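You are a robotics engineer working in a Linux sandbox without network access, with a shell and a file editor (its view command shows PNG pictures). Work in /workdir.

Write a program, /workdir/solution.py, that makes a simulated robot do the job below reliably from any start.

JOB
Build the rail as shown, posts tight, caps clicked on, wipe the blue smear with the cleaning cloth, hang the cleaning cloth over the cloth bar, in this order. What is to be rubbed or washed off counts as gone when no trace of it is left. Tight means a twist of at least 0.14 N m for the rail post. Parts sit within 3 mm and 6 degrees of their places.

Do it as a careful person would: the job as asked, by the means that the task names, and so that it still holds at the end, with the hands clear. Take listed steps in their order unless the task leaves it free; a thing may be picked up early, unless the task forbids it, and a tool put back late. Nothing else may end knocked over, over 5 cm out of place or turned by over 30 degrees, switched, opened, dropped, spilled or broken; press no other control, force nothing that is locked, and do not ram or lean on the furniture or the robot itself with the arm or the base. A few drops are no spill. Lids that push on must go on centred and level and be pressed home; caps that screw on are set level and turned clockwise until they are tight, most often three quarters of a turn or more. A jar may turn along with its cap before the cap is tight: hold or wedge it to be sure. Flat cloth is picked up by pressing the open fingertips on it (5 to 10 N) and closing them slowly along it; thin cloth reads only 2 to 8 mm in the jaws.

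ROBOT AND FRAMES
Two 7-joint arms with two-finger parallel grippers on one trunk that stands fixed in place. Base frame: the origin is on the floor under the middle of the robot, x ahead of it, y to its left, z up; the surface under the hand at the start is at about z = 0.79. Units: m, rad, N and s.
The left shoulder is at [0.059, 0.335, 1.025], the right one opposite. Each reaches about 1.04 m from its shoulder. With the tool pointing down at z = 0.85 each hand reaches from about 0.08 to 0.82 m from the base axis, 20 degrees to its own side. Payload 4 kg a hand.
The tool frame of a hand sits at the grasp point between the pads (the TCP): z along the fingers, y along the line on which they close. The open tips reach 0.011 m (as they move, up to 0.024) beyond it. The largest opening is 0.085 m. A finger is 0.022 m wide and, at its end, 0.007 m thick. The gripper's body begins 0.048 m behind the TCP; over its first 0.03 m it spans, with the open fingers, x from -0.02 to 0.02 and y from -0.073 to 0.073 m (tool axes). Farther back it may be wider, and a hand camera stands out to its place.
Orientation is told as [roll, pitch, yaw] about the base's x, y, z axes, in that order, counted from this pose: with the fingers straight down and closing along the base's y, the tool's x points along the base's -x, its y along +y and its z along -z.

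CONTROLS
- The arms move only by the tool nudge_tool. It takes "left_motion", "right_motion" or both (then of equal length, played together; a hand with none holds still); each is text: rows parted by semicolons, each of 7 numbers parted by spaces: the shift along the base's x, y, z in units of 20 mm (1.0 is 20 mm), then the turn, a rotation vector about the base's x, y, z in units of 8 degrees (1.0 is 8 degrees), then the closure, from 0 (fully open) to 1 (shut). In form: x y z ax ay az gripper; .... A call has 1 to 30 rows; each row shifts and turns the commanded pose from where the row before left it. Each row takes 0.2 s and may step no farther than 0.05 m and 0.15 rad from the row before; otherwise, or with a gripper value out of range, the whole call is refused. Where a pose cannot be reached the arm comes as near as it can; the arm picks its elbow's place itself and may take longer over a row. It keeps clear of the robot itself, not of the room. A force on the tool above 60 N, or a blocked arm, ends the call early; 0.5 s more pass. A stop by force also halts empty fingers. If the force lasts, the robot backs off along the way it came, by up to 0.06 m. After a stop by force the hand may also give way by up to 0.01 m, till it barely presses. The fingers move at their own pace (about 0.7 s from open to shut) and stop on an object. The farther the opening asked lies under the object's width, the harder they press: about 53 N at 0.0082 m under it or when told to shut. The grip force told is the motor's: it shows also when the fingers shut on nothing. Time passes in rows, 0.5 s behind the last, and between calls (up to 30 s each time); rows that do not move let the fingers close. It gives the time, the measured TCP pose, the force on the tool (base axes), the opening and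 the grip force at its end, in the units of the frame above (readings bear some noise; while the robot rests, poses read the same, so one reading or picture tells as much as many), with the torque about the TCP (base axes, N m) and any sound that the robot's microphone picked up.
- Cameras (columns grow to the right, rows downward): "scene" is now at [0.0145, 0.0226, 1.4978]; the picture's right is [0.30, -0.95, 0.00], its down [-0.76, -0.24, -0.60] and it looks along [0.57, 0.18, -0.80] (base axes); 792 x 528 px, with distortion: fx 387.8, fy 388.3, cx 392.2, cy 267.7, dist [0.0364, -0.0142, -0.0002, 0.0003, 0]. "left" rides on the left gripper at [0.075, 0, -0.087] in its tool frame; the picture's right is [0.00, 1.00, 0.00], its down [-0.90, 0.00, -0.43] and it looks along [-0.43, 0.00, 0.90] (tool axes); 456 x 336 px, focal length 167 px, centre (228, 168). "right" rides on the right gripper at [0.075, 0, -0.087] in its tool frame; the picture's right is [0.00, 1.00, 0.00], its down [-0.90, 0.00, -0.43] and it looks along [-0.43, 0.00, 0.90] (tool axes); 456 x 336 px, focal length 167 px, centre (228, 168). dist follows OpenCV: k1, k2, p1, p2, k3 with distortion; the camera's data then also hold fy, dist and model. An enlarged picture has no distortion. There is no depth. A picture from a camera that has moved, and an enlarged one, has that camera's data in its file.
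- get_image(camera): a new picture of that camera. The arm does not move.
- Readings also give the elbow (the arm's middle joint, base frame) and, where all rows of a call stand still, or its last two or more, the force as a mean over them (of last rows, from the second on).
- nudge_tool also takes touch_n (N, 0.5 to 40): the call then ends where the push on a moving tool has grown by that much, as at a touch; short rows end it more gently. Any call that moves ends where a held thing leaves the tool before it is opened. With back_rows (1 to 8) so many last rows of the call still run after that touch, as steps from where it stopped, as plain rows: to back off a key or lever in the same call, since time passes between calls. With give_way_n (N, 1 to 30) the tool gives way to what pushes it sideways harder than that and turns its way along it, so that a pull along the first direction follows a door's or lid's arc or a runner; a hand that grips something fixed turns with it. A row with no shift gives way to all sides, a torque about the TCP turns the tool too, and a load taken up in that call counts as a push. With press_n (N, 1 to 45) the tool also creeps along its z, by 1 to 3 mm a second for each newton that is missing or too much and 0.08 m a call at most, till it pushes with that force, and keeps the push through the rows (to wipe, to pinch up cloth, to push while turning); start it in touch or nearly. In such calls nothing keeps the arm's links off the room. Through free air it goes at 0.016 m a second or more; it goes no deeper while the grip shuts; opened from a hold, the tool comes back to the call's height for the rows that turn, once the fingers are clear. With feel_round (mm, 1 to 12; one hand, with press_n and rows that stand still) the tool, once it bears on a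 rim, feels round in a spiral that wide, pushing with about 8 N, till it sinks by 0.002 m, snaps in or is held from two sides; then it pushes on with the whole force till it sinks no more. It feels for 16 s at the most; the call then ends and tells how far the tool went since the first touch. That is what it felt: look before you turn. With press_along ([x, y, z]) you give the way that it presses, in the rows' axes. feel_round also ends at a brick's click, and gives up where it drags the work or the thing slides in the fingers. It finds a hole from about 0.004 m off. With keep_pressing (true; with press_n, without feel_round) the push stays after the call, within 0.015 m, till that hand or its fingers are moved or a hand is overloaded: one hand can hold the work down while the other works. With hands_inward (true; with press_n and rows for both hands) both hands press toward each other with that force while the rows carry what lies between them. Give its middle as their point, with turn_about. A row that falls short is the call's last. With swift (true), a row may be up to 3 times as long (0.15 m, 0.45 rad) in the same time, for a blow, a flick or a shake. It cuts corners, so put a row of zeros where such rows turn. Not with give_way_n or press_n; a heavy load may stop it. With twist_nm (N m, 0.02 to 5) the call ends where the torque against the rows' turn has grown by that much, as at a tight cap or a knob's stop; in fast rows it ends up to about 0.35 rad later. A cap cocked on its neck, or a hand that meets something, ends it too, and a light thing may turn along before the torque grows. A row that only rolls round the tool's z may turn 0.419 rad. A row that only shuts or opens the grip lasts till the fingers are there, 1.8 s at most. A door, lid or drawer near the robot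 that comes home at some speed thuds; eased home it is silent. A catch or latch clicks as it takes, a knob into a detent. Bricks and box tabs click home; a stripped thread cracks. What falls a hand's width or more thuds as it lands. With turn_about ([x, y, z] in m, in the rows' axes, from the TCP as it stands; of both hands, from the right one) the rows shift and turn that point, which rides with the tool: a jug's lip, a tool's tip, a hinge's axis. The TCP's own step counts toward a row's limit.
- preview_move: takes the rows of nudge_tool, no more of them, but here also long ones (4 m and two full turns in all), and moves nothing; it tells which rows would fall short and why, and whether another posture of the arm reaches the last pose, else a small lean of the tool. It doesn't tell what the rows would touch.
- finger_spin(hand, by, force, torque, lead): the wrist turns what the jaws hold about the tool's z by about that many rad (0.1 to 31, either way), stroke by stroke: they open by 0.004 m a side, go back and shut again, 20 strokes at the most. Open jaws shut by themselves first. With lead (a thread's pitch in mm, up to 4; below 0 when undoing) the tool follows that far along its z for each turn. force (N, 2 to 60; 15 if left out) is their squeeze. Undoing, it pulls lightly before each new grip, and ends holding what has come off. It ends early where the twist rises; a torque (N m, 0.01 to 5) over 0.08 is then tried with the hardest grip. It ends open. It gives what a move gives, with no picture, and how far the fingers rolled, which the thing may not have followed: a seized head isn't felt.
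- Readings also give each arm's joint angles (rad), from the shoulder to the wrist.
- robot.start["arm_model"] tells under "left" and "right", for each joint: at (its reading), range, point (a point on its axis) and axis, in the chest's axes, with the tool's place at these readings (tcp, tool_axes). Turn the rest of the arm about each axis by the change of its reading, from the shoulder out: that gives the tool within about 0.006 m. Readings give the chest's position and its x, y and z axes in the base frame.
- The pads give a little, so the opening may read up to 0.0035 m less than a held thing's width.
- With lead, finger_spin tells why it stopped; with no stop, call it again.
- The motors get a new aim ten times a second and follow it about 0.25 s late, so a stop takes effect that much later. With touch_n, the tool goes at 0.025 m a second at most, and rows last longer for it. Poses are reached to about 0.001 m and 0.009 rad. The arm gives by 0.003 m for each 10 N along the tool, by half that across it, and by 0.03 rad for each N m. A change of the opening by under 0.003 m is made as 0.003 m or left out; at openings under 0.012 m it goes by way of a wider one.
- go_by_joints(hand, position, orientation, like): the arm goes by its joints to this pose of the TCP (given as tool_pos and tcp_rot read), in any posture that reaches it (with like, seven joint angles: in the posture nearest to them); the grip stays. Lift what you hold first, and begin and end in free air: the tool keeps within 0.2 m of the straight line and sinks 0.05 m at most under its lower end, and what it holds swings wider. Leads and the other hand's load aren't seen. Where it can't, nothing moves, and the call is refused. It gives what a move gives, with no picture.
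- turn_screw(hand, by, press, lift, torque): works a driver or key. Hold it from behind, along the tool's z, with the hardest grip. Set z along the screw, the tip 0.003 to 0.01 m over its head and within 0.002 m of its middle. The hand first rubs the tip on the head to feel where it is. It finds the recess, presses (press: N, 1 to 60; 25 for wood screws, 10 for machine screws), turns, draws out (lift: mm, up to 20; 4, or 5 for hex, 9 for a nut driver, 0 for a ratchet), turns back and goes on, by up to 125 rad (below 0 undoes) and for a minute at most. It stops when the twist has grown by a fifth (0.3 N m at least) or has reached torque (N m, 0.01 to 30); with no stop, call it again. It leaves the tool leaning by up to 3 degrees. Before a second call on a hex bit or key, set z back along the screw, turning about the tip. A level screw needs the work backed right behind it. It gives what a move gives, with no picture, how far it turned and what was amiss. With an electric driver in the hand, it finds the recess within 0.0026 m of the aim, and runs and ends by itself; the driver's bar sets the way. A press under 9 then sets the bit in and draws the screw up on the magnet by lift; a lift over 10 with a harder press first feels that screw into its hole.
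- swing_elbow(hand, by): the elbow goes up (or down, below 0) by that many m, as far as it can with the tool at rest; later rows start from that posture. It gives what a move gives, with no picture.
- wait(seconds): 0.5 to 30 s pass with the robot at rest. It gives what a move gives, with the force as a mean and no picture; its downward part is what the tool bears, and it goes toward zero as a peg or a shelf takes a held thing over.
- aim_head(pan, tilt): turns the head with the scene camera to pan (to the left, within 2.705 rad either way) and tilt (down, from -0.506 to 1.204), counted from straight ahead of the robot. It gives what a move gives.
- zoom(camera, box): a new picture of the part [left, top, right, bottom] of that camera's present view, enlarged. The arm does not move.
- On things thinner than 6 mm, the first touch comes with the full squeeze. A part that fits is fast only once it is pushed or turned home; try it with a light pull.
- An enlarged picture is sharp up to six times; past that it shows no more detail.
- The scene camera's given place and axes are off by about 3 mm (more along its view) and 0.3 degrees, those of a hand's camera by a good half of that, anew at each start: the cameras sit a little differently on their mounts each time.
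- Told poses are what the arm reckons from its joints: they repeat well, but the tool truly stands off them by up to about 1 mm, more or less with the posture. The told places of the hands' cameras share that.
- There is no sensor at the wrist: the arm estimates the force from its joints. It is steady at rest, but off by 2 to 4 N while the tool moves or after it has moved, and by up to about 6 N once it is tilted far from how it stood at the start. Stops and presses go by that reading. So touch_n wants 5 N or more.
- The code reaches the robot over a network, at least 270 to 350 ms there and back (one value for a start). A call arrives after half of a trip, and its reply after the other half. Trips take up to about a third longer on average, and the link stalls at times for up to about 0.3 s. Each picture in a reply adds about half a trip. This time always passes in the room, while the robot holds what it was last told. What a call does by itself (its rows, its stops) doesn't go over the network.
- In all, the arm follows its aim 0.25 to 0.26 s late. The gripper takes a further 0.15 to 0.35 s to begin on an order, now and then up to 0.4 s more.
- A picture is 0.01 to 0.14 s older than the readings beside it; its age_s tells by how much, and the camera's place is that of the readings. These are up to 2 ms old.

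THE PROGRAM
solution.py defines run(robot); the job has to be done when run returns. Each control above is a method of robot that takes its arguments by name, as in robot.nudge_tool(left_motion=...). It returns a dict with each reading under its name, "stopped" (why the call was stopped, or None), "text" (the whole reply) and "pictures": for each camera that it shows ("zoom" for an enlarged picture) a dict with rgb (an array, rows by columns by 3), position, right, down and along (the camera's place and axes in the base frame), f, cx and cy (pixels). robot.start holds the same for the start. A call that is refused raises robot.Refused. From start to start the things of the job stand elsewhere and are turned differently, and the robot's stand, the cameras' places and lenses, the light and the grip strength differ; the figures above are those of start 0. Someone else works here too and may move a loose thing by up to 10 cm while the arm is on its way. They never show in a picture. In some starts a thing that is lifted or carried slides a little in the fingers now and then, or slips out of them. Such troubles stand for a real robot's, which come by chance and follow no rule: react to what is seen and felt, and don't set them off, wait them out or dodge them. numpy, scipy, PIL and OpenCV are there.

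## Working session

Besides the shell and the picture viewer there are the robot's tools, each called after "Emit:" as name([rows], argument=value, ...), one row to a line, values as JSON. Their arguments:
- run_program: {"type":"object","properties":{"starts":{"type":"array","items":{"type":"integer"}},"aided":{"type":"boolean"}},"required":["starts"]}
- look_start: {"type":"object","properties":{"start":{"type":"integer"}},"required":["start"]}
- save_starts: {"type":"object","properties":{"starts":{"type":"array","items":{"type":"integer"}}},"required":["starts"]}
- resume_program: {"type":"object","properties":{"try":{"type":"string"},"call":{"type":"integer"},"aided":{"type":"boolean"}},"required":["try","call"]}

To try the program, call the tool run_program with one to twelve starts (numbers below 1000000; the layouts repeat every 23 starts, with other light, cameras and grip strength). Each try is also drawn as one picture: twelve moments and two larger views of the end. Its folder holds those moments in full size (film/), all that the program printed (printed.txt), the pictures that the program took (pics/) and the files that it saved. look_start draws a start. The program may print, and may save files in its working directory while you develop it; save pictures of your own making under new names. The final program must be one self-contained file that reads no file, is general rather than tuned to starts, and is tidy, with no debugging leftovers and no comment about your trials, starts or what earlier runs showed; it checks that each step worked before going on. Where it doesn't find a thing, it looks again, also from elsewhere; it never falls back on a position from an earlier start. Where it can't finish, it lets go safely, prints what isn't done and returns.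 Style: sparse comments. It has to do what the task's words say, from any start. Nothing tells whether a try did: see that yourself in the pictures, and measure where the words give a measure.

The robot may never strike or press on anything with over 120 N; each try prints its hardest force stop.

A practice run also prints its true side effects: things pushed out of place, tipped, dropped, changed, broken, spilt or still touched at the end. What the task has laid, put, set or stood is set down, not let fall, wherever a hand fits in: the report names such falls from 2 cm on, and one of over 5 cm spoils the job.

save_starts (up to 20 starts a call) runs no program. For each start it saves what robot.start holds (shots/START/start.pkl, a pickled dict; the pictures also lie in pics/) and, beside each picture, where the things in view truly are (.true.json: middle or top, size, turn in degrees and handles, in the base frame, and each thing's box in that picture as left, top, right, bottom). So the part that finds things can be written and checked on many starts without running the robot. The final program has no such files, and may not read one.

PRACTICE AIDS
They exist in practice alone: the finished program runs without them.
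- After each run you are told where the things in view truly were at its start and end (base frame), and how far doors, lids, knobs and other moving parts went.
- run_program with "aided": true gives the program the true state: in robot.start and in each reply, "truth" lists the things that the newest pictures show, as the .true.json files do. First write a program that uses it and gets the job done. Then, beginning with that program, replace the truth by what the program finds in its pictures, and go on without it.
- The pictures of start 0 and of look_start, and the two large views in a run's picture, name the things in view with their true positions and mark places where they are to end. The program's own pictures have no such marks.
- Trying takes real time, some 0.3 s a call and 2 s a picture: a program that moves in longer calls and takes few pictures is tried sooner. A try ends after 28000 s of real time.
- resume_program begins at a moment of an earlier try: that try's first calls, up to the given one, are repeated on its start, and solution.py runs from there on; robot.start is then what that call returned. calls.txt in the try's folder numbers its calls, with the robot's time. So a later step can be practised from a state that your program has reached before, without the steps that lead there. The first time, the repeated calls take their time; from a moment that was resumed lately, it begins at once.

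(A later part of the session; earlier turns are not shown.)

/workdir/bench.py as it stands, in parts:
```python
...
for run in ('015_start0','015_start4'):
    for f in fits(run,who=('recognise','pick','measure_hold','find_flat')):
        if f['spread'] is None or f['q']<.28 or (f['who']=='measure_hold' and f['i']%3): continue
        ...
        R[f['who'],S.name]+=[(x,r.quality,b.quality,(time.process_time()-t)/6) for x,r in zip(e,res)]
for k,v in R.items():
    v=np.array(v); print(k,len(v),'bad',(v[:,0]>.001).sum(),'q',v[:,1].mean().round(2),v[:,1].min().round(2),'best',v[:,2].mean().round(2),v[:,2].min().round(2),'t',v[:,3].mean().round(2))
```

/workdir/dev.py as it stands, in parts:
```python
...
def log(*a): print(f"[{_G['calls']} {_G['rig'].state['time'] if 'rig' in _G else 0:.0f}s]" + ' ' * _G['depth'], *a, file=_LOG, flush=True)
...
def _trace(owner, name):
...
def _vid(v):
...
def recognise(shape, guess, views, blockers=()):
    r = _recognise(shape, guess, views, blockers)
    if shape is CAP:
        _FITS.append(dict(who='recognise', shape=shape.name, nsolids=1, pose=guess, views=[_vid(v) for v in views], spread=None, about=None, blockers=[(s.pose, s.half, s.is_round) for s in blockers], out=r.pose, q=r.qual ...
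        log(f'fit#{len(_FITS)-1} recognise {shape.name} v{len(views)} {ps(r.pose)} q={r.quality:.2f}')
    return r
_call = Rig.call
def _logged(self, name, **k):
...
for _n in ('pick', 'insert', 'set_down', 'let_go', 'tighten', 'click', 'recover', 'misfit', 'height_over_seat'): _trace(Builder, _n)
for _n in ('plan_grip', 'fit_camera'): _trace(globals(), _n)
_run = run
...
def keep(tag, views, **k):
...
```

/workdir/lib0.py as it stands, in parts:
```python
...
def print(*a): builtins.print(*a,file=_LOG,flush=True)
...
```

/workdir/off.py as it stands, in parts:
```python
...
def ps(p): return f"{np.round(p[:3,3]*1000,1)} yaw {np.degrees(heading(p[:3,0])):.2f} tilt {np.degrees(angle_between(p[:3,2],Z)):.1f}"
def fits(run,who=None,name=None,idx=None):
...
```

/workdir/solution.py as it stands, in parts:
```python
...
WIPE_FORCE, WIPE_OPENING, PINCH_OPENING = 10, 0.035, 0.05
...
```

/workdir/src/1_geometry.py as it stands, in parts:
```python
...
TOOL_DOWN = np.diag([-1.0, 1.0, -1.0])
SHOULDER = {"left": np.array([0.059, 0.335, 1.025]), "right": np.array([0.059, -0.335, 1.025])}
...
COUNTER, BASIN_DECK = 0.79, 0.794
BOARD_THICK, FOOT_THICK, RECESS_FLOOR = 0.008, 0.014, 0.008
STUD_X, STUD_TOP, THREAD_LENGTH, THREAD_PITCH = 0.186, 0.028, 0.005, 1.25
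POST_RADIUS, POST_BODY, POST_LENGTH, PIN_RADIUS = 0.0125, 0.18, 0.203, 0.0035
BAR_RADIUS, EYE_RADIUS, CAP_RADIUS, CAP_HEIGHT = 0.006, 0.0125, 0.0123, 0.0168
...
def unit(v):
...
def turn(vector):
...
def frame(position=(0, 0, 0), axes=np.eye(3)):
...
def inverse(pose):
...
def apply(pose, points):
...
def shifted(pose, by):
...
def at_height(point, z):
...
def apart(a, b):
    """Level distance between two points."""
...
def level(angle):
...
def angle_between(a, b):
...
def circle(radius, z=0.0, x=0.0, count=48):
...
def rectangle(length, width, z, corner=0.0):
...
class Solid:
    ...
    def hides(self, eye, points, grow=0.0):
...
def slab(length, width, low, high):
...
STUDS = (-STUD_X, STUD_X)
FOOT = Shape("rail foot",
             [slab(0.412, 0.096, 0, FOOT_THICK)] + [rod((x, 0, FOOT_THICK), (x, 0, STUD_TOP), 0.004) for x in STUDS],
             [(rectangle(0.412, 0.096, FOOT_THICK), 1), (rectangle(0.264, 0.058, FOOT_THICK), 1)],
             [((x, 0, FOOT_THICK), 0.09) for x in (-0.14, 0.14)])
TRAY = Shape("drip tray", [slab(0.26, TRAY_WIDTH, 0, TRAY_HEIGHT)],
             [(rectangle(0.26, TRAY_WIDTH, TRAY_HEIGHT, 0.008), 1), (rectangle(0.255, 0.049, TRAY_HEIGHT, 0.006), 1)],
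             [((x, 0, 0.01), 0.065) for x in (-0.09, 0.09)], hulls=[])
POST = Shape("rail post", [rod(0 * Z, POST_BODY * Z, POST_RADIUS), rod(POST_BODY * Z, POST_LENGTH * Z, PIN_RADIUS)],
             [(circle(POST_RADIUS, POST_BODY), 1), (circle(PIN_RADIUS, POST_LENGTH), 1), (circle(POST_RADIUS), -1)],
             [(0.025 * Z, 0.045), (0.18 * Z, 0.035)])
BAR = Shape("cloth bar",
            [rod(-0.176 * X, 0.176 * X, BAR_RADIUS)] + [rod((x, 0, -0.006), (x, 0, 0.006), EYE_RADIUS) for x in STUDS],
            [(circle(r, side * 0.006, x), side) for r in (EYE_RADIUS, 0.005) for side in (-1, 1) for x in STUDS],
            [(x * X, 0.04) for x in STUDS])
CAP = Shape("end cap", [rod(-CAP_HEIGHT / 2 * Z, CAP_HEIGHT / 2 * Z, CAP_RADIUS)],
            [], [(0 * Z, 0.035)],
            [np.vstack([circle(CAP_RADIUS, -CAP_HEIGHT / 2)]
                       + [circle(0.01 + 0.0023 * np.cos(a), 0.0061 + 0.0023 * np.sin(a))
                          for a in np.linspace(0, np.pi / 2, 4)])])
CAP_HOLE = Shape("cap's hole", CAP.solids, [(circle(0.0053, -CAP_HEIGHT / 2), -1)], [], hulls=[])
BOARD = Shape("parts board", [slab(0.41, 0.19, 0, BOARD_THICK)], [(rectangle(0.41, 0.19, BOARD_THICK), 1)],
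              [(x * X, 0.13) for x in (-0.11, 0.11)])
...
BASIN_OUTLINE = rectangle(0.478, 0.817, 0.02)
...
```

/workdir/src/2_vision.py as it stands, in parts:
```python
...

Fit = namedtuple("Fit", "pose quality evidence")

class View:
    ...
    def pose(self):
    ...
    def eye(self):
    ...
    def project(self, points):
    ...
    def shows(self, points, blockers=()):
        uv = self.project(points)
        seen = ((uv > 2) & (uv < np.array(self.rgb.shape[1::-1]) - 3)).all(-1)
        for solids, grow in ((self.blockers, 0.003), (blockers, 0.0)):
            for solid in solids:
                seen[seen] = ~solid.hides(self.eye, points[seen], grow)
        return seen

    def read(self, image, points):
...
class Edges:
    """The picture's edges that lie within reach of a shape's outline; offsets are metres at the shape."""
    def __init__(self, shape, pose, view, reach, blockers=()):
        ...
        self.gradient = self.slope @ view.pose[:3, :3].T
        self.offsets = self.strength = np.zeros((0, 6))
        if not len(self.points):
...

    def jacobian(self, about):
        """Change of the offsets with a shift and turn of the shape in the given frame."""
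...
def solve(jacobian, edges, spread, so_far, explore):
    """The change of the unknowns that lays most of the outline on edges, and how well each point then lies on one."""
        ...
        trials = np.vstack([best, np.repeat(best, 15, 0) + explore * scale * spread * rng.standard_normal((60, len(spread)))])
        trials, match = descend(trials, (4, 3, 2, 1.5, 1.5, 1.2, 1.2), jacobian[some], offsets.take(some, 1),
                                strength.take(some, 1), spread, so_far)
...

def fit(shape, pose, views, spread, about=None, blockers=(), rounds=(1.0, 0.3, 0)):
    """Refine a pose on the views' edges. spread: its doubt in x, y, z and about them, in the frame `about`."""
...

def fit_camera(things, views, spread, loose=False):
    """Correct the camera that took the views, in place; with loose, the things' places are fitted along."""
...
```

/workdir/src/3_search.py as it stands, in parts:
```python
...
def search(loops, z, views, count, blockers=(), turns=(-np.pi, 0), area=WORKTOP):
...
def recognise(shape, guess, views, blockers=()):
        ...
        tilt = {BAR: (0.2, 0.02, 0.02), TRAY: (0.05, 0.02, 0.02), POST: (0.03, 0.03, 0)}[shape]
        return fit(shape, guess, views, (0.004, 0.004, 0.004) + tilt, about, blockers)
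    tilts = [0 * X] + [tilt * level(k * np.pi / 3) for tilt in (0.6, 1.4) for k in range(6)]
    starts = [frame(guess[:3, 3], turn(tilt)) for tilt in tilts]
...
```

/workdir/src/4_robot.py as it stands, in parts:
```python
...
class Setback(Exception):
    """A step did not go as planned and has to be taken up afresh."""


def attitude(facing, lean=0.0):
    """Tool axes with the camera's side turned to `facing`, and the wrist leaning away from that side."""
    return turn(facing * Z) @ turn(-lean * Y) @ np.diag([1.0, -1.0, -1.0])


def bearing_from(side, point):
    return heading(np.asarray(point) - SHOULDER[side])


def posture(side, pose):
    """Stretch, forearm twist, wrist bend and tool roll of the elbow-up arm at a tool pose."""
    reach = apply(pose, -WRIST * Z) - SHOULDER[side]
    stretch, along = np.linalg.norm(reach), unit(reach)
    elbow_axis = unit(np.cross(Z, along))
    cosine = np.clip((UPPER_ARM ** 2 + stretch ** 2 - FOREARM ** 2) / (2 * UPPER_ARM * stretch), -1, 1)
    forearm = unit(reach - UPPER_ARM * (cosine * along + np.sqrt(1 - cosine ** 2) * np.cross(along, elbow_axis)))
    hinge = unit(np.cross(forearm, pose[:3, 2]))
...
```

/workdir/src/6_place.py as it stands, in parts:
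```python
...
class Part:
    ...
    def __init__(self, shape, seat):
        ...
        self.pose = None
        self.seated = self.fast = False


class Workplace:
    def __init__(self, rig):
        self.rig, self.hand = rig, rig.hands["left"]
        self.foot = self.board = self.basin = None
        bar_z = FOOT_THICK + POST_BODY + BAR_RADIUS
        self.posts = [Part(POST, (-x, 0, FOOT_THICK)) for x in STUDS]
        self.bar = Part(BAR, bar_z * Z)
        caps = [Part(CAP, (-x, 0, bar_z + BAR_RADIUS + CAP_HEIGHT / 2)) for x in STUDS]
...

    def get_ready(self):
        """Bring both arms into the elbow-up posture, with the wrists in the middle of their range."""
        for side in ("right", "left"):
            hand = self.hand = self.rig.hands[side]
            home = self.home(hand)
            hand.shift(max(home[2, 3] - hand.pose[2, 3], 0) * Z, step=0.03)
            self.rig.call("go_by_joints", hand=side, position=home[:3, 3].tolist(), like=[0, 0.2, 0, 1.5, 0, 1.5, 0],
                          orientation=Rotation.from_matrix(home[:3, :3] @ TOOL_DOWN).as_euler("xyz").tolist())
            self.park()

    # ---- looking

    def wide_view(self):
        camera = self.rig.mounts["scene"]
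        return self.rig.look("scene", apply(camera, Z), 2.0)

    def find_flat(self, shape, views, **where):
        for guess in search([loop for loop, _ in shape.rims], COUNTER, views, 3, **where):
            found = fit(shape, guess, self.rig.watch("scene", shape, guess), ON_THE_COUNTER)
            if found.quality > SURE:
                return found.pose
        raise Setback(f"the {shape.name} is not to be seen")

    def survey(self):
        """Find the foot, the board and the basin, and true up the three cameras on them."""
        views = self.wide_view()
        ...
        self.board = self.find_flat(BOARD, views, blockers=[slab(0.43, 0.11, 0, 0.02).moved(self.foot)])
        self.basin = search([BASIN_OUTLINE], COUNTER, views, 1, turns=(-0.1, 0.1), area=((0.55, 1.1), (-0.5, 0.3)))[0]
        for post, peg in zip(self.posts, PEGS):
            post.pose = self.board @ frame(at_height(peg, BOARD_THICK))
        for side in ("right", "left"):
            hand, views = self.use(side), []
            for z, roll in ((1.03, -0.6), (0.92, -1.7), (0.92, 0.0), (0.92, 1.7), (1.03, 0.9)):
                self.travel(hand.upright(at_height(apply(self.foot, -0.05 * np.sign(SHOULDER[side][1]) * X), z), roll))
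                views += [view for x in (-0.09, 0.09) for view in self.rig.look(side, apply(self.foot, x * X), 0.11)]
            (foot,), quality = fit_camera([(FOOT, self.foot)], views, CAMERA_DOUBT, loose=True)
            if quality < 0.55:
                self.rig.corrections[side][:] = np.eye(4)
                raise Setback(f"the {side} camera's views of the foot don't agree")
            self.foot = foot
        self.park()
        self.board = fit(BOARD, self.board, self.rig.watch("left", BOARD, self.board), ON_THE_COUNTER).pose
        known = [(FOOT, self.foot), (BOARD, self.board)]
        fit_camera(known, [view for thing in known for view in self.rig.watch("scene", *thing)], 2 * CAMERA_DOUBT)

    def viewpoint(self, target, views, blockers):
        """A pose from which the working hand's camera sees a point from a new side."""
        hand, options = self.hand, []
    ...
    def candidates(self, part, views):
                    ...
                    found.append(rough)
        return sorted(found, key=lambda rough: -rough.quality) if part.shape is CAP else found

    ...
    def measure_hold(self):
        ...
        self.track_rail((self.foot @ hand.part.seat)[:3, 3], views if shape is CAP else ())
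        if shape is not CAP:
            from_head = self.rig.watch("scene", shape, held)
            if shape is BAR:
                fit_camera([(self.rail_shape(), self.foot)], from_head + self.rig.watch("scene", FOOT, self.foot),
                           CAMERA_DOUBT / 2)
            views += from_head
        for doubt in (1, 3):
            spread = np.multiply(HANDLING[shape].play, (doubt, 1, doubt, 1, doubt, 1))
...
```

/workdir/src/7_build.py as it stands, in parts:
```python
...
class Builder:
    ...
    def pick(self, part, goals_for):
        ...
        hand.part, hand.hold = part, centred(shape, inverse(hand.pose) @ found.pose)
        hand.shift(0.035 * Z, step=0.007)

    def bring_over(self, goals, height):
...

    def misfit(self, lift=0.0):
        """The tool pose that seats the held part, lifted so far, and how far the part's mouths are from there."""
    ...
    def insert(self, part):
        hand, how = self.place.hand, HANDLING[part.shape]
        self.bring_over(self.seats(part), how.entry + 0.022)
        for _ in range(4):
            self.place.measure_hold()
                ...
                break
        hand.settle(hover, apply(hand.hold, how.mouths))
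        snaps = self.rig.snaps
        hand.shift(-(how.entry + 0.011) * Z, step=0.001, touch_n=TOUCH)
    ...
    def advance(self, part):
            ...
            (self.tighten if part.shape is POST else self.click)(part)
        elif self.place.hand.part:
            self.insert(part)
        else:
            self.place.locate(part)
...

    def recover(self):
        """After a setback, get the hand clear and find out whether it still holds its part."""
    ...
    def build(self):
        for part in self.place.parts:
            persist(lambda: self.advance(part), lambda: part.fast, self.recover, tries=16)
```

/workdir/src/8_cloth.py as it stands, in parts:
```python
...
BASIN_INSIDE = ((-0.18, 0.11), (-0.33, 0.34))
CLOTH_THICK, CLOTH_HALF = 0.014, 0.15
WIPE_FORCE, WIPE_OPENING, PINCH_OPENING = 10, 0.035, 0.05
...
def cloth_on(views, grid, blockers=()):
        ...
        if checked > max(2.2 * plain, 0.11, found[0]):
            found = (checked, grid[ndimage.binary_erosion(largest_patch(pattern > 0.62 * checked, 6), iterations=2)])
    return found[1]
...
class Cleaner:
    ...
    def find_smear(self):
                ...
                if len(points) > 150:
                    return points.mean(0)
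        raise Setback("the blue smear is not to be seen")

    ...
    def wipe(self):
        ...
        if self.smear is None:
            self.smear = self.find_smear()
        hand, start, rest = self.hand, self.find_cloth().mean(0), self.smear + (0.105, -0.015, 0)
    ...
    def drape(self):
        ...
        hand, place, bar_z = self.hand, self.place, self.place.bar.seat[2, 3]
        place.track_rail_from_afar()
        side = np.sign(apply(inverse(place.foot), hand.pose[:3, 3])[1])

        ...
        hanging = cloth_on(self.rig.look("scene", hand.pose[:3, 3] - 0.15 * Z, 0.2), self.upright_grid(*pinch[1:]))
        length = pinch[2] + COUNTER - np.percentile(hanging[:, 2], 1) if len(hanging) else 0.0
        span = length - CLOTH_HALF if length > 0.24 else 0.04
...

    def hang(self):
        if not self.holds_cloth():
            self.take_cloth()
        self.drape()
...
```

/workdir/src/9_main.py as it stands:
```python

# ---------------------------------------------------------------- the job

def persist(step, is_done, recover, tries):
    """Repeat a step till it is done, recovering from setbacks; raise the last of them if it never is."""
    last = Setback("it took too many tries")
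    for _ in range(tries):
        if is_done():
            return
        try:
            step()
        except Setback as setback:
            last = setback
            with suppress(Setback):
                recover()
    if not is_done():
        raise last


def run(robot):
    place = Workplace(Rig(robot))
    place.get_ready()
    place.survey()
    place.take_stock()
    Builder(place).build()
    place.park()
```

View /tmp/m.png

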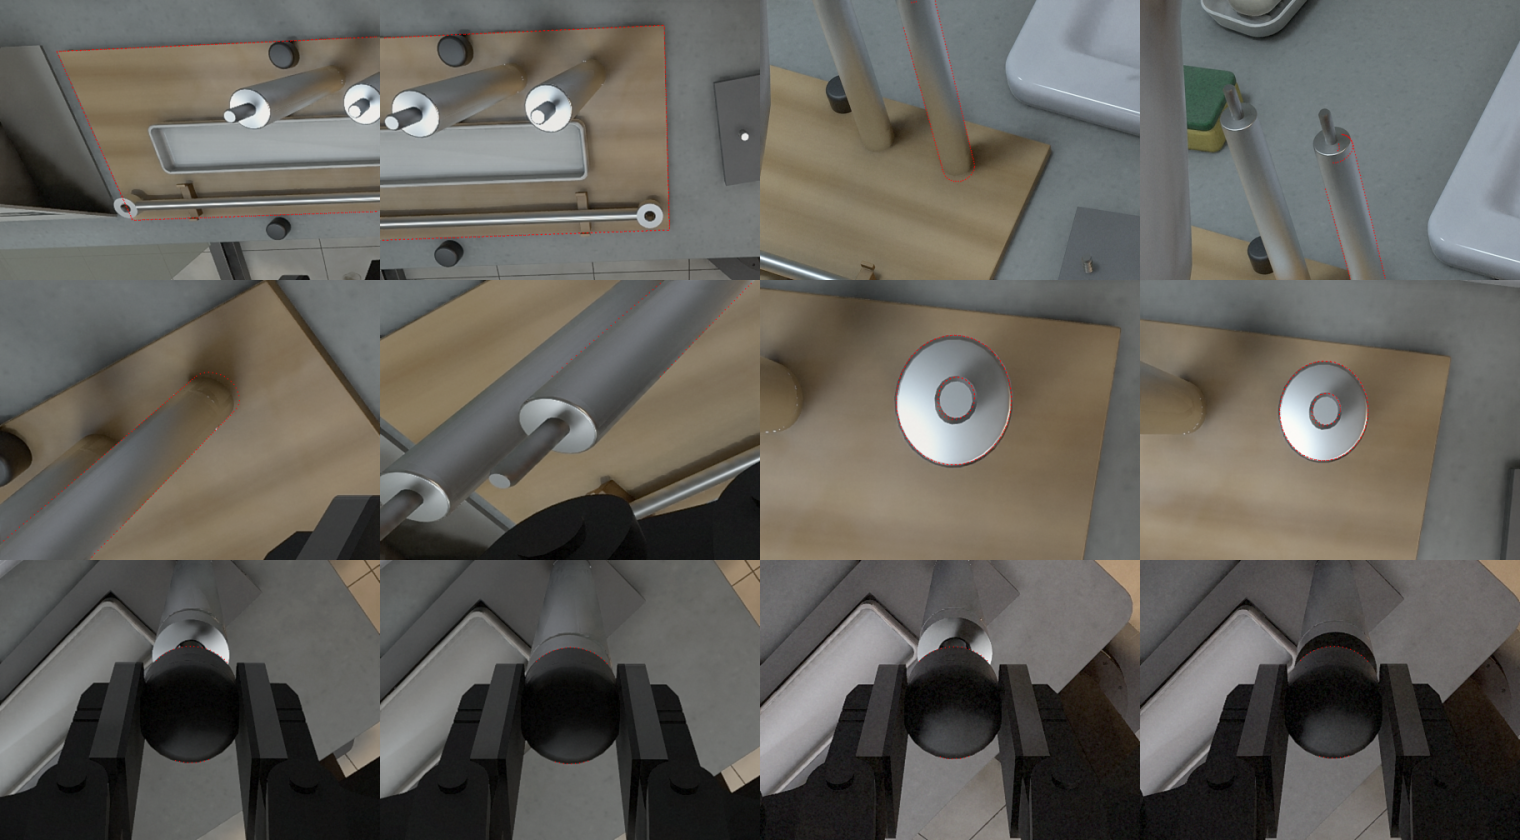

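```bash
cd /workdir && cat > t3.py <<'E'
from off import *
from scipy.signal import find_peaks
def radial(v,pose,x,z,tag):
    rs=np.arange(0.001,0.016,0.00005); best=None
    for dx in np.arange(-8,9)*1e-4:
        for dy in np.arange(-8,9)*1e-4:
            g=apply(pose,circle(1,0)[None]*rs[:,None,None]+(x+dx,dy,z)); p=v.read(v.tone,g)
            d=np.linalg.norm(np.gradient(p,axis=0),axis=2).mean(1)
            if best is None or (d**3).sum()>best[0]: best=((d**3).sum(),d)
    d=best[1]; k=find_peaks(d,height=d.max()*.15,prominence=d.max()*.06)[0]
    print(tag,'ang',np.degrees(angle_between(v.eye-apply(pose,(x,0,z)),Z)).round(),(rs[k]*1000).round(2),(d[k]/d.max()).round(2))
f=next(fits('015_start0',idx=(11,))); p=frame((.458,.37,.798))
for v in f['views'][3:]:
    radial(v,p,0,.18,'post top'); radial(v,p,0,.203,'pin top')
f=next(fits('015_start0',idx=(37,)))
for v,x in zip(f['views'][2:],STUDS*2): radial(v,f['out'],x,.006,'eye')
for run,i in (('015_start0',3),('015_start0',4),('015_start0',2)):
  f=next(fits(run,idx=(i,))); S=f['S']; W,L,H=(0.027,.13,.018) if S is TRAY else (.095,.205,.008)
  for v in f['views'][:]:
    o=np.arange(-.006,.005,.0001); out=[]
    for name,g in [(f'y{s}',np.stack(np.broadcast_arrays(np.linspace(-L*.9,L*.9,60)[None],s*(W+o[:,None]),H),-1)) for s in(1,-1)]+[(f'x{s}',np.stack(np.broadcast_arrays(s*(L+o[:,None]),np.linspace(-W*.6,W*.6,20)[None],H),-1)) for s in(1,-1)]:
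        g=apply(f['out'],g); ok=v.shows(g[50],f['blockers'])
        if ok.sum()>8:
            d=np.linalg.norm(np.gradient(v.read(v.tone,g)[:,ok],axis=0),axis=2).mean(1); k=find_peaks(d,prominence=d.max()*.12)[0]
            out.append(f"{name}:{(o[k]*1000).round(1)}")
    print(S.name,unit(apply(inverse(f['out']),v.eye)).round(1),*out)
E
python3 t3.py
```

```text
post top ang 55.0 [ 3.95 11.7 ] [1.   0.86]
pin top ang 58.0 [ 3.   14.85] [1.   0.25]
post top ang 2.0 [ 3.4   4.5  12.35] [0.97 1.   0.59]
pin top ang 2.0 [ 3.    3.95 10.95] [1.   0.89 0.53]
post top ang 2.0 [ 2.85  4.   11.9 ] [0.38 0.91 1.  ]
pin top ang 2.0 [ 2.5   3.55 10.5 ] [0.39 0.93 1.  ]
eye ang 51.0 [ 5.65 12.55] [1.  0.7]
eye ang 29.0 [ 5.6 12.6] [1.   0.61]
eye ang 21.0 [ 5.65 12.6 ] [1.   0.78]
eye ang 34.0 [ 2.3   5.75 12.55] [0.21 1.   0.52]
drip tray [ 0.5 -0.4  0.7] y1:[-2.3 -0.1] y-1:[-2.3 -0.4] x-1:[-1.8  0.6]
drip tray [ 0.5 -0.4  0.7] y1:[-2.3 -0.1] y-1:[-2.3 -0.2] x1:[-2.5 -0.3]
drip tray [0.2 0.2 1. ] y1:[-2.5 -0.1  1.8] y-1:[-2.7 -0.3] x-1:[-2.6 -0.5]
drip tray [0.2 0.2 1. ] y1:[-2.5  0.   1.9] y-1:[-2.6 -0.2] x1:[-2.1  0.1]
drip tray [-0.5 -0.1  0.9] y1:[-2.5  0. ] y-1:[-2.7  0.2] x-1:[-2.5 -0.1  3.7]
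drip tray [-0.5 -0.1  0.9] y1:[-2.6 -0.1] y-1:[-2.7  0.4] x1:[-2.   0.1]
drip tray [-0.4  0.   0.9] y1:[-2.7  0. ] y-1:[-2.7 -0.2]
drip tray [-0.4  0.   0.9] y1:[-2.7  0.1] y-1:[-4.9 -2.5  0. ]
drip tray [ 0.5 -0.4  0.7] y1:[-2.3 -0.2] y-1:[-2.3 -0.3]
drip tray [ 0.5 -0.4  0.7] y1:[-2.3  0. ] y-1:[-2.4 -0.4] x1:[-2.4 -0.1]
parts board [0.4 0.2 0.9] y1:[-0.2] y-1:[-0.7] x-1:[-1.]
parts board [0.4 0.2 0.9] y1:[-0.1] y-1:[-0.8] x1:[-0.4]
```

```bash
cd /workdir && python3 - <<'E'
s=open('src/1_geometry.py').read()
s=s.replace("0.0125, 0.18, 0.203, 0.0035","0.0125, 0.18, 0.203, 0.004")
s=s.replace('''             [(circle(POST_RADIUS, POST_BODY), 1), (circle(PIN_RADIUS, POST_LENGTH), 1), (circle(POST_RADIUS), -1)],
             [(0.025 * Z, 0.045), (0.18 * Z, 0.035)])''','''             [(circle(0.0118, POST_BODY), 1), (circle(0.003, POST_LENGTH), 1), (circle(0.0118), -1)],
             [(0.025 * Z, 0.045), (0.18 * Z, 0.035)],
             [np.vstack([circle(POST_RADIUS, z) for z in (0.0007, POST_BODY - 0.0007)]),
              np.vstack([circle(PIN_RADIUS, z) for z in (POST_BODY, POST_LENGTH - 0.001)] + [circle(0.003, POST_LENGTH)])])''')
s=s.replace("for r in (EYE_RADIUS, 0.005)","for r in (EYE_RADIUS, 0.0056)")
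s=s.replace("[slab(0.41, 0.19, 0, BOARD_THICK)], [(rectangle(0.41, 0.19, BOARD_THICK), 1)]","[slab(0.41, 0.19, 0, BOARD_THICK - 0.0005)], [(rectangle(0.409, 0.189, BOARD_THICK), 1)]")
open('src/1_geometry.py','w').write(s)
s=open('src/2_vision.py').read()
s=s.replace('''        for solids, grow in ((self.blockers, 0.003), (blockers, 0.0)):
            for solid in solids:
                seen[seen] = ~solid.hides(self.eye, points[seen], grow)
''','''        for solids, doubt in ((self.blockers, 0.008), (blockers, 0.0)):
            for solid in solids:
                seen[seen] = ~solid.hides(eye, points[seen], doubt * np.linalg.norm(solid.pose[:3, 3] - eye))
''').replace("        uv = self.project(points)\n        seen =","        uv, eye = self.project(points), self.eye\n        seen =")
open('src/2_vision.py','w').write(s)
def var(n,*reps):
    t=s
    for a,b in reps:
        assert a in t; t=t.replace(a,b)
    open(f'/tmp/v{n}.py','w').write(t)
R=("rounds=(1.0, 0.3, 0)","rounds=(1.0, 0.7, 0.3, 0)"); W=("(4, 3, 2, 1.5, 1.5, 1.2, 1.2)","np.geomspace(max(2,0.7*explore*scale*np.median(np.linalg.norm(jacobian*spread,axis=1))),1.3,7)")
P=("[:, :6]\n","[:, :10]\n"),("np.zeros((0, 6))","np.zeros((0, 10))"); H=("6, 70))","6, 130))")
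var(0); var(1,R); var(2,W); var(3,*P); var(4,H); var(5,R,W,*P,H)
E
sed -i "s/who=('recognise','pick','measure_hold','find_flat')/who=('recognise','measure_hold')/; s/^for k,v in R.items():/for k,v in [x for x in R.items() if x[0] in (('recognise','rail post'),('recognise','cloth bar'),('measure_hold','end cap'),('recognise','drip tray'))]:/" bench.py
export OMP_NUM_THREADS=1; seq 0 5 | xargs -P2 -I{} sh -c 'python3 bench.py /tmp/v{}.py > /tmp/o{}.txt'; tail /tmp/o[0-5].txt
```

```text
==> /tmp/o0.txt <==
('recognise', 'drip tray') 18 bad 0 q 0.44 0.33 best 0.44 0.33 t 0.12
('recognise', 'rail post') 36 bad 5 q 0.58 0.19 best 0.65 0.58 t 0.09
('recognise', 'cloth bar') 12 bad 8 q 0.37 0.21 best 0.54 0.49 t 0.12
('measure_hold', 'end cap') 24 bad 10 q 0.75 0.52 best 0.82 0.76 t 0.01

==> /tmp/o1.txt <==
('recognise', 'drip tray') 18 bad 0 q 0.44 0.33 best 0.44 0.33 t 0.16
('recognise', 'rail post') 36 bad 3 q 0.61 0.21 best 0.65 0.58 t 0.12
('recognise', 'cloth bar') 12 bad 6 q 0.39 0.15 best 0.54 0.49 t 0.16
('measure_hold', 'end cap') 24 bad 10 q 0.75 0.53 best 0.82 0.76 t 0.02

==> /tmp/o2.txt <==
('recognise', 'drip tray') 18 bad 0 q 0.44 0.33 best 0.44 0.33 t 0.12
('recognise', 'rail post') 36 bad 5 q 0.58 0.2 best 0.65 0.58 t 0.09
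('recognise', 'cloth bar') 12 bad 8 q 0.39 0.2 best 0.54 0.49 t 0.12
('measure_hold', 'end cap') 24 bad 10 q 0.75 0.52 best 0.82 0.77 t 0.01

==> /tmp/o3.txt <==
('recognise', 'drip tray') 18 bad 1 q 0.42 0.27 best 0.44 0.33 t 0.12
('recognise', 'rail post') 36 bad 7 q 0.55 0.19 best 0.65 0.58 t 0.09
('recognise', 'cloth bar') 12 bad 9 q 0.33 0.17 best 0.54 0.49 t 0.12
('measure_hold', 'end cap') 24 bad 10 q 0.75 0.52 best 0.82 0.77 t 0.01

==> /tmp/o4.txt <==
('recognise', 'drip tray') 18 bad 0 q 0.44 0.33 best 0.44 0.33 t 0.12
('recognise', 'rail post') 36 bad 5 q 0.58 0.19 best 0.65 0.58 t 0.09
('recognise', 'cloth bar') 12 bad 8 q 0.36 0.16 best 0.54 0.49 t 0.14
('measure_hold', 'end cap') 24 bad 10 q 0.75 0.52 best 0.82 0.76 t 0.01

==> /tmp/o5.txt <==
('recognise', 'drip tray') 18 bad 1 q 0.44 0.31 best 0.44 0.33 t 0.17
('recognise', 'rail post') 36 bad 3 q 0.6 0.2 best 0.65 0.58 t 0.13
('recognise', 'cloth bar') 12 bad 8 q 0.4 0.15 best 0.54 0.49 t 0.22
('measure_hold', 'end cap') 24 bad 10 q 0.75 0.53 best 0.82 0.77 t 0.02
```

```bash
cd /workdir && grep -n "drip tray\|fit_camera" -A0 runs/015_start4/log.txt | cut -c1-150 | head -14; cat > t3.py <<'E'
from off import *
ims=[]
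for f in fits('015_start4',who=('recognise',),name=('drip tray',)):
    r=fit(TRAY,f['pose'],f['views'],f['spread'],f['about'],f['blockers']); print(f['i'],ps(f['pose']),'->',ps(r.pose),r.quality)
    T=frame((.441,.413,.798),turn(np.radians(87)*Z))
    r=fit(TRAY,T,f['views'],f['spread'],None,f['blockers']); print('  from truth',ps(r.pose),r.quality)
    for k in (0,2,4):
        r=fit(TRAY,T,f['views'][k:k+2],(.002,.002,0,0,0,.01),None,f['blockers']); print('    ',ps(r.pose),r.quality,r.evidence)
E
python3 t3.py
```

```text
21:[32 56s]  fit_camera [[rail foot (458.7 49.0 790.0 yaw -92.8 tilt 0.0)]] [0.002 0.002 0.002 0.004 0.004 0.004]
--
31:[49 85s]  fit_camera [[rail foot (453.9 46.9 790.0 yaw -93.1 tilt 0.0)]] [0.002 0.002 0.002 0.004 0.004 0.004]
--
36:[56 89s]  fit_camera [[rail foot (454.3 47.1 790.0 yaw -93.0 tilt 0.0)] [parts board (448.6 511.0 790.0 yaw -89.9 tilt 0.0)]] [. . . .] [0.004 0.00
--
38:[60 89s] candidates drip tray [. . . .]
--
47:[60 89s] locate drip tray
48:[60 89s]  inspect drip tray (440.9 413.9 795.1 yaw -93.0 tilt 0.2)
--
51:[68 106s]   fit#3 recognise drip tray v6 (441.6 415.7 794.3 yaw -93.0 tilt 0.3) d=[ 0.7  1.8 -0.8] q=0.34
--
54:[73 109s]  candidates drip tray [. . . .]
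3 [440.9 413.9 795.1] yaw -92.99 tilt 0.2 -> [441.6 415.7 794.3] yaw -92.96 tilt 0.3 0.33090103558119555
  from truth [441.6 415.7 794.3] yaw 87.04 tilt 0.3 0.33554039652329126
     [439.4 413.9 798. ] yaw 87.00 tilt 0.0 0.5986563507353327 267.5062255859375
     [440.1 413.8 798. ] yaw 87.02 tilt 0.0 0.5883365441794798 184.0616455078125
     [440.9 413.6 798. ] yaw 87.01 tilt 0.0 0.5088102351232685 172.8658447265625
4 [441.4 414.  795. ] yaw -93.01 tilt 0.5 -> [439.9 414.  797.1] yaw -92.97 tilt 0.4 0.4741365823455965
  from truth [439.9 414.  797.1] yaw 87.03 tilt 0.4 0.4745557138440482
     [439.4 413.9 798. ] yaw 86.99 tilt 0.0 0.5970053902560121 264.67681884765625
     [440.4 413.7 798. ] yaw 87.03 tilt 0.0 0.4872327775801652 152.57598876953125
     [440.  413.9 798. ] yaw 87.06 tilt 0.0 0.5746243302191506 173.83383178710938
5 [ 432.3 -174.8  798.3] yaw -179.75 tilt 0.1 -> [ 432.7 -172.8  798.2] yaw 179.96 tilt 1.4 0.22694620210672747
  from truth [441. 413. 798.] yaw 87.00 tilt 0.0 0.0
     [441. 413. 798.] yaw 87.00 tilt 0.0 0.0 0.0
     [441. 413. 798.] yaw 87.00 tilt 0.0 0.0 0.0
     [441. 413. 798.] yaw 87.00 tilt 0.0 0.0 0.0
6 [754.9 705.8 798.4] yaw -88.76 tilt 0.5 -> [763.  709.1 804.7] yaw -89.81 tilt 2.4 0.19146093656184418
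  from truth [441. 413. 798.] yaw 87.00 tilt 0.0 0.0
     [441. 413. 798.] yaw 87.00 tilt 0.0 0.0 0.0
     [441. 413. 798.] yaw 87.00 tilt 0.0 0.0 0.0
     [441. 413. 798.] yaw 87.00 tilt 0.0 0.0 0.0
7 [ 353.8 -131.   800.3] yaw -0.79 tilt 0.1 -> [ 357.1 -131.6  798.9] yaw 0.04 tilt 1.7 0.19341549921452103
  from truth [441. 413. 798.] yaw 87.00 tilt 0.0 0.0
     [441. 413. 798.] yaw 87.00 tilt 0.0 0.0 0.0
     [441. 413. 798.] yaw 87.00 tilt 0.0 0.0 0.0
     [441. 413. 798.] yaw 87.00 tilt 0.0 0.0 0.0
8 [438.5 397.9 797.7] yaw -92.44 tilt 0.8 -> [439.2 399.9 797.3] yaw -93.08 tilt 0.5 0.10119071428878909
  from truth [439.9 413.9 797.3] yaw 86.95 tilt 0.5 0.5303793183669163
     [439.4 414.  798. ] yaw 87.00 tilt 0.0 0.6152711155722119 258.9704895019531
     [440.1 413.6 798. ] yaw 86.96 tilt 0.0 0.5550201563530551 126.32479858398438
     [440.2 413.9 798. ] yaw 86.99 tilt 0.0 0.5075393549771793 148.9417724609375
9 [433.7 273.6 795.7] yaw -1.04 tilt 0.4 -> [436.6 277.2 784.3] yaw 0.01 tilt 0.9 0.23710772987203654
  from truth [440.2 414.1 796.7] yaw 86.80 tilt 0.6 0.4751915228549227
     [439.6 414.1 798. ] yaw 86.99 tilt 0.0 0.5381103841263545 113.44683074951172
     [440.2 414.4 798. ] yaw 87.15 tilt 0.0 0.6022093267256674 58.598854064941406
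     [439.9 414.5 798. ] yaw 87.00 tilt 0.0 0.5621187052655099 37.9177131652832
10 [441.3 414.  795.2] yaw -92.98 tilt 0.5 -> [439.9 414.  797.2] yaw -92.99 tilt 0.4 0.47550961436772277
  from truth [439.9 414.  797.2] yaw 87.01 tilt 0.4 0.4773376074909598
     [439.4 413.9 798. ] yaw 87.00 tilt 0.0 0.5964510908038727 264.365234375
     [440.3 413.6 798. ] yaw 87.01 tilt 0.0 0.5454763832927156 166.35340881347656
     [440.  413.8 798. ] yaw 87.04 tilt 0.0 0.5773766266119197 175.44850158691406
```

```bash
cd /workdir && python3 - <<'E'
s=open('src/2_vision.py').read()
a=s.index('def fit(shape'); b=s.index('def fit_camera')
s=s[:a]+'''def fit(shape, pose, views, spread, about=None, blockers=()):
    """Refine a pose on the views' edges. spread: its doubt in x, y, z and about them, in the frame `about`."""
    about = frame(apply(pose, shape.middle)) if about is None else about
    size = np.linalg.norm(apply(pose, shape.corners) - about[:3, 3], axis=1).max()
    # Each camera place may be a little off, so each gets a small shift of its own.
    eyes, eye_of = np.unique(np.reshape([view.eye.round(2) for view in views], (-1, 3)), axis=0, return_inverse=True)
    slack = np.repeat(AIM_DOUBT * np.linalg.norm(eyes - about[:3, 3], axis=1), 3)
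    spread, so_far = np.concatenate([np.maximum(spread, 1e-5), slack]), np.zeros(6 + len(slack))
    for explore in (1.0, 0.7, 0.3, 0):
        reach = 0.002 + 2 * explore * np.hypot(spread[:3].max(), size * spread[3:6].max())
        edges = [Edges(shape, shifted(pose, so_far[6 + 3 * k:9 + 3 * k]), view, reach, blockers)
                 for view, k in zip(views, eye_of.ravel())]
        if sum(len(e.points) for e in edges) < 15:
            return Fit(pose, 0.0, 0.0, 0.0)
        rows = [np.hstack([e.jacobian(about), np.kron(np.eye(len(eyes))[k], e.gradient)])
                for e, k in zip(edges, eye_of.ravel())]
        change, match = solve(np.vstack(rows), edges, spread, so_far, explore)
        moved = about @ frame(change[:3], turn(change[3:6]))
        pose, about = moved @ inverse(about) @ pose, frame(moved[:3, 3], about[:3, :3])
        so_far += change
    # The quality is that of the worst-supported axis, so a long thing can't pass on its long edges alone.
    bearing = (np.vstack([e.gradient for e in edges]) @ pose[:3, :3]) ** 2
    quality = ((match @ bearing + 5 * match.mean()) / (bearing.sum(0) + 5)).min()
    return Fit(pose, float(quality), float(match.mean()), float((match - 0.3).sum()))


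'''+s[b:]
s=s.replace('Fit = namedtuple("Fit", "pose quality evidence")','Fit = namedtuple("Fit", "pose quality support evidence")\nAIM_DOUBT = 0.001')
open('src/2_vision.py','w').write(s)
E
python3 t3.py | grep -v "^     "| head -20; sed -i 's/^for k,v in .*/for k,v in R.items():/' bench.py; python3 bench.py
```

```text
3 [440.9 413.9 795.1] yaw -92.99 tilt 0.2 -> [440.3 413.7 797.5] yaw -92.99 tilt 0.5 0.6156005311249885
  from truth [440.3 413.7 797.5] yaw 87.01 tilt 0.5 0.6136670117245192
4 [441.4 414.  795. ] yaw -93.01 tilt 0.5 -> [440.  413.9 797. ] yaw -92.97 tilt 0.3 0.5908048668721604
  from truth [440.  413.9 797. ] yaw 87.03 tilt 0.3 0.5905875268888416
5 [ 432.3 -174.8  798.3] yaw -179.75 tilt 0.1 -> [ 435.4 -178.1  792.2] yaw -179.96 tilt 2.4 0.256767935542343
  from truth [441. 413. 798.] yaw 87.00 tilt 0.0 0.0
6 [754.9 705.8 798.4] yaw -88.76 tilt 0.5 -> [756.3 712.4 800.7] yaw -89.44 tilt 1.7 0.18567724684929504
  from truth [441. 413. 798.] yaw 87.00 tilt 0.0 0.0
7 [ 353.8 -131.   800.3] yaw -0.79 tilt 0.1 -> [ 356.6 -130.4  799.2] yaw -0.56 tilt 2.1 0.19368871955816225
  from truth [441. 413. 798.] yaw 87.00 tilt 0.0 0.0
8 [438.5 397.9 797.7] yaw -92.44 tilt 0.8 -> [439.3 402.3 797. ] yaw -93.02 tilt 0.4 0.08864318502274667
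  from truth [440.  413.8 797.2] yaw 86.99 tilt 0.4 0.6020021953523732
9 [433.7 273.6 795.7] yaw -1.04 tilt 0.4 -> [437.2 278.  786. ] yaw -0.75 tilt 1.7 0.23215878489781216
  from truth [439.7 414.5 798.4] yaw 87.17 tilt 0.6 0.5713709925670267
10 [441.3 414.  795.2] yaw -92.98 tilt 0.5 -> [439.9 413.8 797.1] yaw -92.98 tilt 0.3 0.5948027455174928
  from truth [439.9 413.8 797.2] yaw 87.02 tilt 0.3 0.5949383252703562
('recognise', 'drip tray') 18 bad 0 q 0.6 0.57 best 0.6 0.58 t 0.35
('measure_hold', 'drip tray') 12 bad 1 q 0.61 0.59 best 0.61 0.61 t 0.2
('recognise', 'rail post') 36 bad 3 q 0.67 0.26 best 0.71 0.67 t 0.27
('measure_hold', 'rail post') 24 bad 1 q 0.77 0.71 best 0.77 0.73 t 0.18
('recognise', 'cloth bar') 12 bad 4 q 0.61 0.19 best 0.77 0.76 t 0.38
('measure_hold', 'cloth bar') 12 bad 2 q 0.86 0.84 best 0.87 0.86 t 0.19
('measure_hold', 'end cap') 24 bad 10 q 0.75 0.54 best 0.82 0.76 t 0.02
```

```bash
cd /workdir && cat > ed.py <<'E'
def ed(f,*reps):
    import glob; f=glob.glob(f'/workdir/src/{f}*')[0] if isinstance(f,int) else f
    s=open(f).read()
    for a,b in zip(reps[::2],reps[1::2]):
        if '...' in a and a.count('\n')==0 and a not in s:
            x,y=a.split('...'); assert s.count(x)==1,(x,s.count(x)); i=s.index(x); j=s.index(y,i+1) if y else len(s); s=s[:i]+b+s[j:]
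        else:
            assert s.count(a)==1,(a,s.count(a)); s=s.replace(a,b)
    open(f,'w').write(s)
E
python3 - <<'E'
from ed import ed
ed(3,'''        return fit(shape, guess, views, (0.004, 0.004, 0.004) + tilt, about, blockers)
''','''        return max((fit(shape, guess, views, (doubt,) * 3 + tilt, about, blockers) for doubt in (0.003, 0.005, 0.009)),
                   key=lambda found: found.quality)
''')
ed(4,'''    """A step did not go as planned and has to be taken up afresh."""

''','''    """A step did not go as planned and has to be taken up afresh."""


def persist(step, is_done, recover, tries):
    """Repeat a step till it is done, recovering from setbacks; raise the last of them if it never is."""
    reason = "it took too many tries"
    for _ in range(tries):
        if is_done():
            return
        try:
            step()
        except Setback as setback:
            reason = str(setback)
            with suppress(Setback):
                recover()
    if not is_done():
        raise Setback(reason)

''')
ed(5,'def lean_of...def tilt_of','')
ed(6,'''        self.seated = self.fast = False
''','''        self.seated = self.fast = False
        self.misses = 0
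''',
'''        self.foot = self.board = self.basin = None
''','''        self.foot = self.board = self.basin = None
        self.unready, self.surveyed = ["right", "left"], False
        self.head_aims = itertools.cycle([(0.3, 0.93), (0.1, 1.0), (0.5, 0.85)])
''',
'    def get_ready...    # ---- looking','''    def get_ready(self):
        """Bring the next arm into the elbow-up posture, with the wrist in the middle of its range."""
        self.unready.reverse()
        hand = self.hand = self.rig.hands[self.unready[-1]]
        home = self.home(hand)
        hand.shift(max(home[2, 3] - hand.pose[2, 3], 0) * Z, step=0.03)
        self.rig.call("go_by_joints", hand=hand.side, position=home[:3, 3].tolist(), like=[0, 0.2, 0, 1.5, 0, 1.5, 0],
                      orientation=Rotation.from_matrix(home[:3, :3] @ TOOL_DOWN).as_euler("xyz").tolist())
        self.park()
        self.unready.pop()

    def edge_home(self):
        self.hand.shift((self.home(self.hand) - self.hand.pose)[:3, 3] / 2, step=0.03)

    def look_afresh(self):
        pan, tilt = next(self.head_aims)
        self.rig.aim_head(pan, tilt)
        self.park()

    def prepare(self):
        persist(self.get_ready, lambda: not self.unready, self.edge_home, tries=8)
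        persist(self.survey, lambda: self.surveyed, self.look_afresh, tries=5)
        self.take_stock()

''',
'''        self.basin = search([BASIN_OUTLINE], COUNTER, views, 1, turns=(-0.1, 0.1), area=((0.55, 1.1), (-0.5, 0.3)))[0]
''','''        self.find_basin(views)
''',
'''    def survey(self):''','''    def find_basin(self, views):
        found = search([BASIN_OUTLINE], COUNTER, views, 1, turns=(-0.1, 0.1), area=((0.55, 1.1), (-0.5, 0.3)))
        if not found:
            raise Setback("the basin is not to be seen")
        self.basin = found[0]

    def true_up(self, side):
        """Correct a hand's camera by views of the foot from all round."""
        hand, views = self.use(side), []
        spot = apply(self.foot, -0.05 * np.sign(SHOULDER[side][1]) * X)
        for z, roll in ((1.03, -0.6), (0.92, -1.7), (0.92, 0.0), (0.92, 1.7), (1.03, 0.9)):
            self.travel(hand.upright(at_height(spot, z), roll))
            views += [view for x in (-0.09, 0.09) for view in self.rig.look(side, apply(self.foot, x * X), 0.11)]
        (foot,), quality = fit_camera([(FOOT, self.foot)], views, CAMERA_DOUBT, loose=True)
        if quality < 0.55:
            self.rig.corrections[side][:] = np.eye(4)
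            raise Setback(f"the {side} camera's views of the foot don't agree")
        self.foot = foot

    def survey(self):''',
'''            hand, views = self.use(side), []
            for z, roll in ((1.03, -0.6), (0.92, -1.7), (0.92, 0.0), (0.92, 1.7), (1.03, 0.9)):
                self.travel(hand.upright(at_height(apply(self.foot, -0.05 * np.sign(SHOULDER[side][1]) * X), z), roll))
                views += [view for x in (-0.09, 0.09) for view in self.rig.look(side, apply(self.foot, x * X), 0.11)]
            (foot,), quality = fit_camera([(FOOT, self.foot)], views, CAMERA_DOUBT, loose=True)
            if quality < 0.55:
                self.rig.corrections[side][:] = np.eye(4)
                raise Setback(f"the {side} camera's views of the foot don't agree")
            self.foot = foot
''','''            self.true_up(side)
''',
'''self.rig.watch("scene", *thing)], 2 * CAMERA_DOUBT)
''','''self.rig.watch("scene", *thing)], 2 * CAMERA_DOUBT)
        self.find_basin(views)
        self.surveyed = True
''',
'''        return sorted(found, key=lambda rough: -rough.quality) if part.shape is CAP else found''','''        return sorted(found, key=lambda rough: -rough.quality)''',
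'    def track_rail...    def measure_hold','''    def track_rail(self, near=None, views=()):
        """Measure the rail round a point with the working hand's camera, or else all of it with the head's."""
        below = at_height(self.foot[:3, 3] if near is None else near, COUNTER + FOOT_THICK)
        radius = 0.08 if apart(below, self.foot[:3, 3]) > 0.1 else 0.2
        views = list(views) + self.rig.look("scene" if near is None else self.hand.side, below, radius)
        found = fit(self.rail_shape(), self.foot, views, (0.003, 0.003, 0, 0, 0, 0.012), frame(below), self.rail_blockers())
        if found.quality < SURE:
            self.set_foot(self.find_flat(FOOT, self.wide_view()))
            raise Setback("the rail is not where it was")
        self.set_foot(found.pose)

''',
'''        if shape is not CAP:
            from_head = self.rig.watch("scene", shape, held)
            if shape is BAR:
                fit_camera([(self.rail_shape(), self.foot)], from_head + self.rig.watch("scene", FOOT, self.foot),
                           CAMERA_DOUBT / 2)
            views += from_head
''','''        from_head = self.rig.watch("scene", shape, held)
        if shape is BAR:
            fit_camera([(self.rail_shape(), self.foot)], from_head + self.rig.watch("scene", FOOT, self.foot), CAMERA_DOUBT / 2)
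        views += from_head
''')
ed(7,'''        hand.settle(hover, apply(hand.hold, how.mouths))
''','''        aside = min(0.0008 * (part.misses - 1), 0.0016) * level(2.4 * part.misses)
        hand.settle(shifted(hover, aside), apply(hand.hold, how.mouths))
''',
'''        self.bring_over(self.seats(part), how.entry + 0.022)
''','''        part.misses += 1
        self.bring_over(self.seats(part), how.entry + 0.022)
''',
'''        elif self.place.hand.part:
            self.insert(part)
''','''        elif self.place.hand.part and part.misses < 5:
            self.insert(part)
        elif self.place.hand.part:
            self.put_back()
''',
'''        hand.shift(0.035 * Z, step=0.007)
''','''        part.misses = 0
        hand.shift(0.035 * Z, step=0.007)
''',
'''    def misfit(self''','''    def put_back(self):
        part = self.place.hand.part
        if part:
            self.set_down([(0.0, pose) for pose in twins(part.shape, part.pose)])

    def misfit(self''',"tries=16","tries=24")
ed(8,"place.track_rail_from_afar()\n        side","place.track_rail()\n        side","place.track_rail_from_afar()","place.track_rail()",
"6), iterations=2)])","6))])",
"np.percentile(hanging[:, 2], 1) if","np.percentile(hanging[:, 2], 1) + HEM if",
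"CLOTH_THICK, CLOTH_HALF = 0.014, 0.15","CLOTH_THICK, CLOTH_HALF, HEM = 0.014, 0.15, 0.02",
"        return fit(stretch...\n\n    def hang".replace("\n\n    def hang","    def hang"),"        return fit(stretch, place.bar.pose, views, (0, 0.002, 0.002, 0, 0, 0)).support < 0.5\n\n",
"                    return points.mean(0)\n        raise","                    self.smear = points.mean(0)\n                    return\n        raise",
"            self.smear = self.find_smear()","            self.find_smear()",
"    def recover(self):",'''    def put_back(self):
        if self.holds_cloth():
            self.place.travel(frame(at_height(self.smear + 0.04 * X, 1.05), attitude(0, 0.4)))
            self.hand.shift(-0.21 * Z, touch_n=TOUCH)
            self.hand.open_to(WIPE_OPENING)

    def recover(self):''')
open('src/9_main.py','w').write('''

# ---------------------------------------------------------------- the job

def run(robot):
    place = Workplace(Rig(robot))
    builder, cleaner = Builder(place), Cleaner(place)
    to_do = ["build the rail", "wipe the blue smear", "hang the cleaning cloth over the bar"]
    try:
        place.prepare()
        with suppress(Setback):
            cleaner.find_smear()
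        builder.build()
        to_do.pop(0)
        persist(cleaner.wipe, lambda: cleaner.wiped, cleaner.recover, tries=6)
        to_do.pop(0)
        persist(cleaner.hang, lambda: cleaner.hung, cleaner.recover, tries=8)
    except Setback as setback:
        for step in (builder.put_back, cleaner.put_back, place.park):
            with suppress(Setback):
                step()
        print(f"Stopped: {setback}. Not done: {', '.join(to_do)}.")
    else:
        print("The rail is built, the smear is wiped off and the cloth hangs over the bar.")
''')
ed('dev.py',"for _n in ('plan_grip', 'fit_camera')","for _n in ('wipe','find_cloth','take_cloth','drape','covers_bar','recover'): _trace(Cleaner, _n)\nfor _n in ('plan_grip', 'fit_camera')",
"    if shape is CAP:\n        _FITS","    if True:\n        _FITS",
"_call = Rig.call","""_cand = Workplace.candidates
def _c(self, part, views):
    _FITS.append(dict(who='candidates', shape=part.shape.name, nsolids=1, pose=None, views=[_vid(v) for v in views], spread=None, about=None, blockers=[(s.pose, s.half, s.is_round) for s in self.things(part)], out=None, q=0, basin=self.basin)); return _cand(self, part, views)
Workplace.candidates = _c
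_cloth_on = cloth_on
def cloth_on(views, grid, blockers=()):
    r = _cloth_on(views, grid, blockers); keep('cloth', views, grid=grid.astype('f4'), pts=r)
    log(f'cloth#{len(_FITS)-1}', len(r), *((r.mean(0), r.min(0), r.max(0)) if len(r) else ())); return r
_blue = blueness
def blueness(*a):
    r = _blue(*a); log('blue', np.nanmax(r), np.isnan(r).mean()); return r
_call = Rig.call""")
E
sed -i 's/\bmisses\b/offers/g' src/6_place.py src/7_build.py; ./mk dev.py
```

```text
1741 solution.py
```

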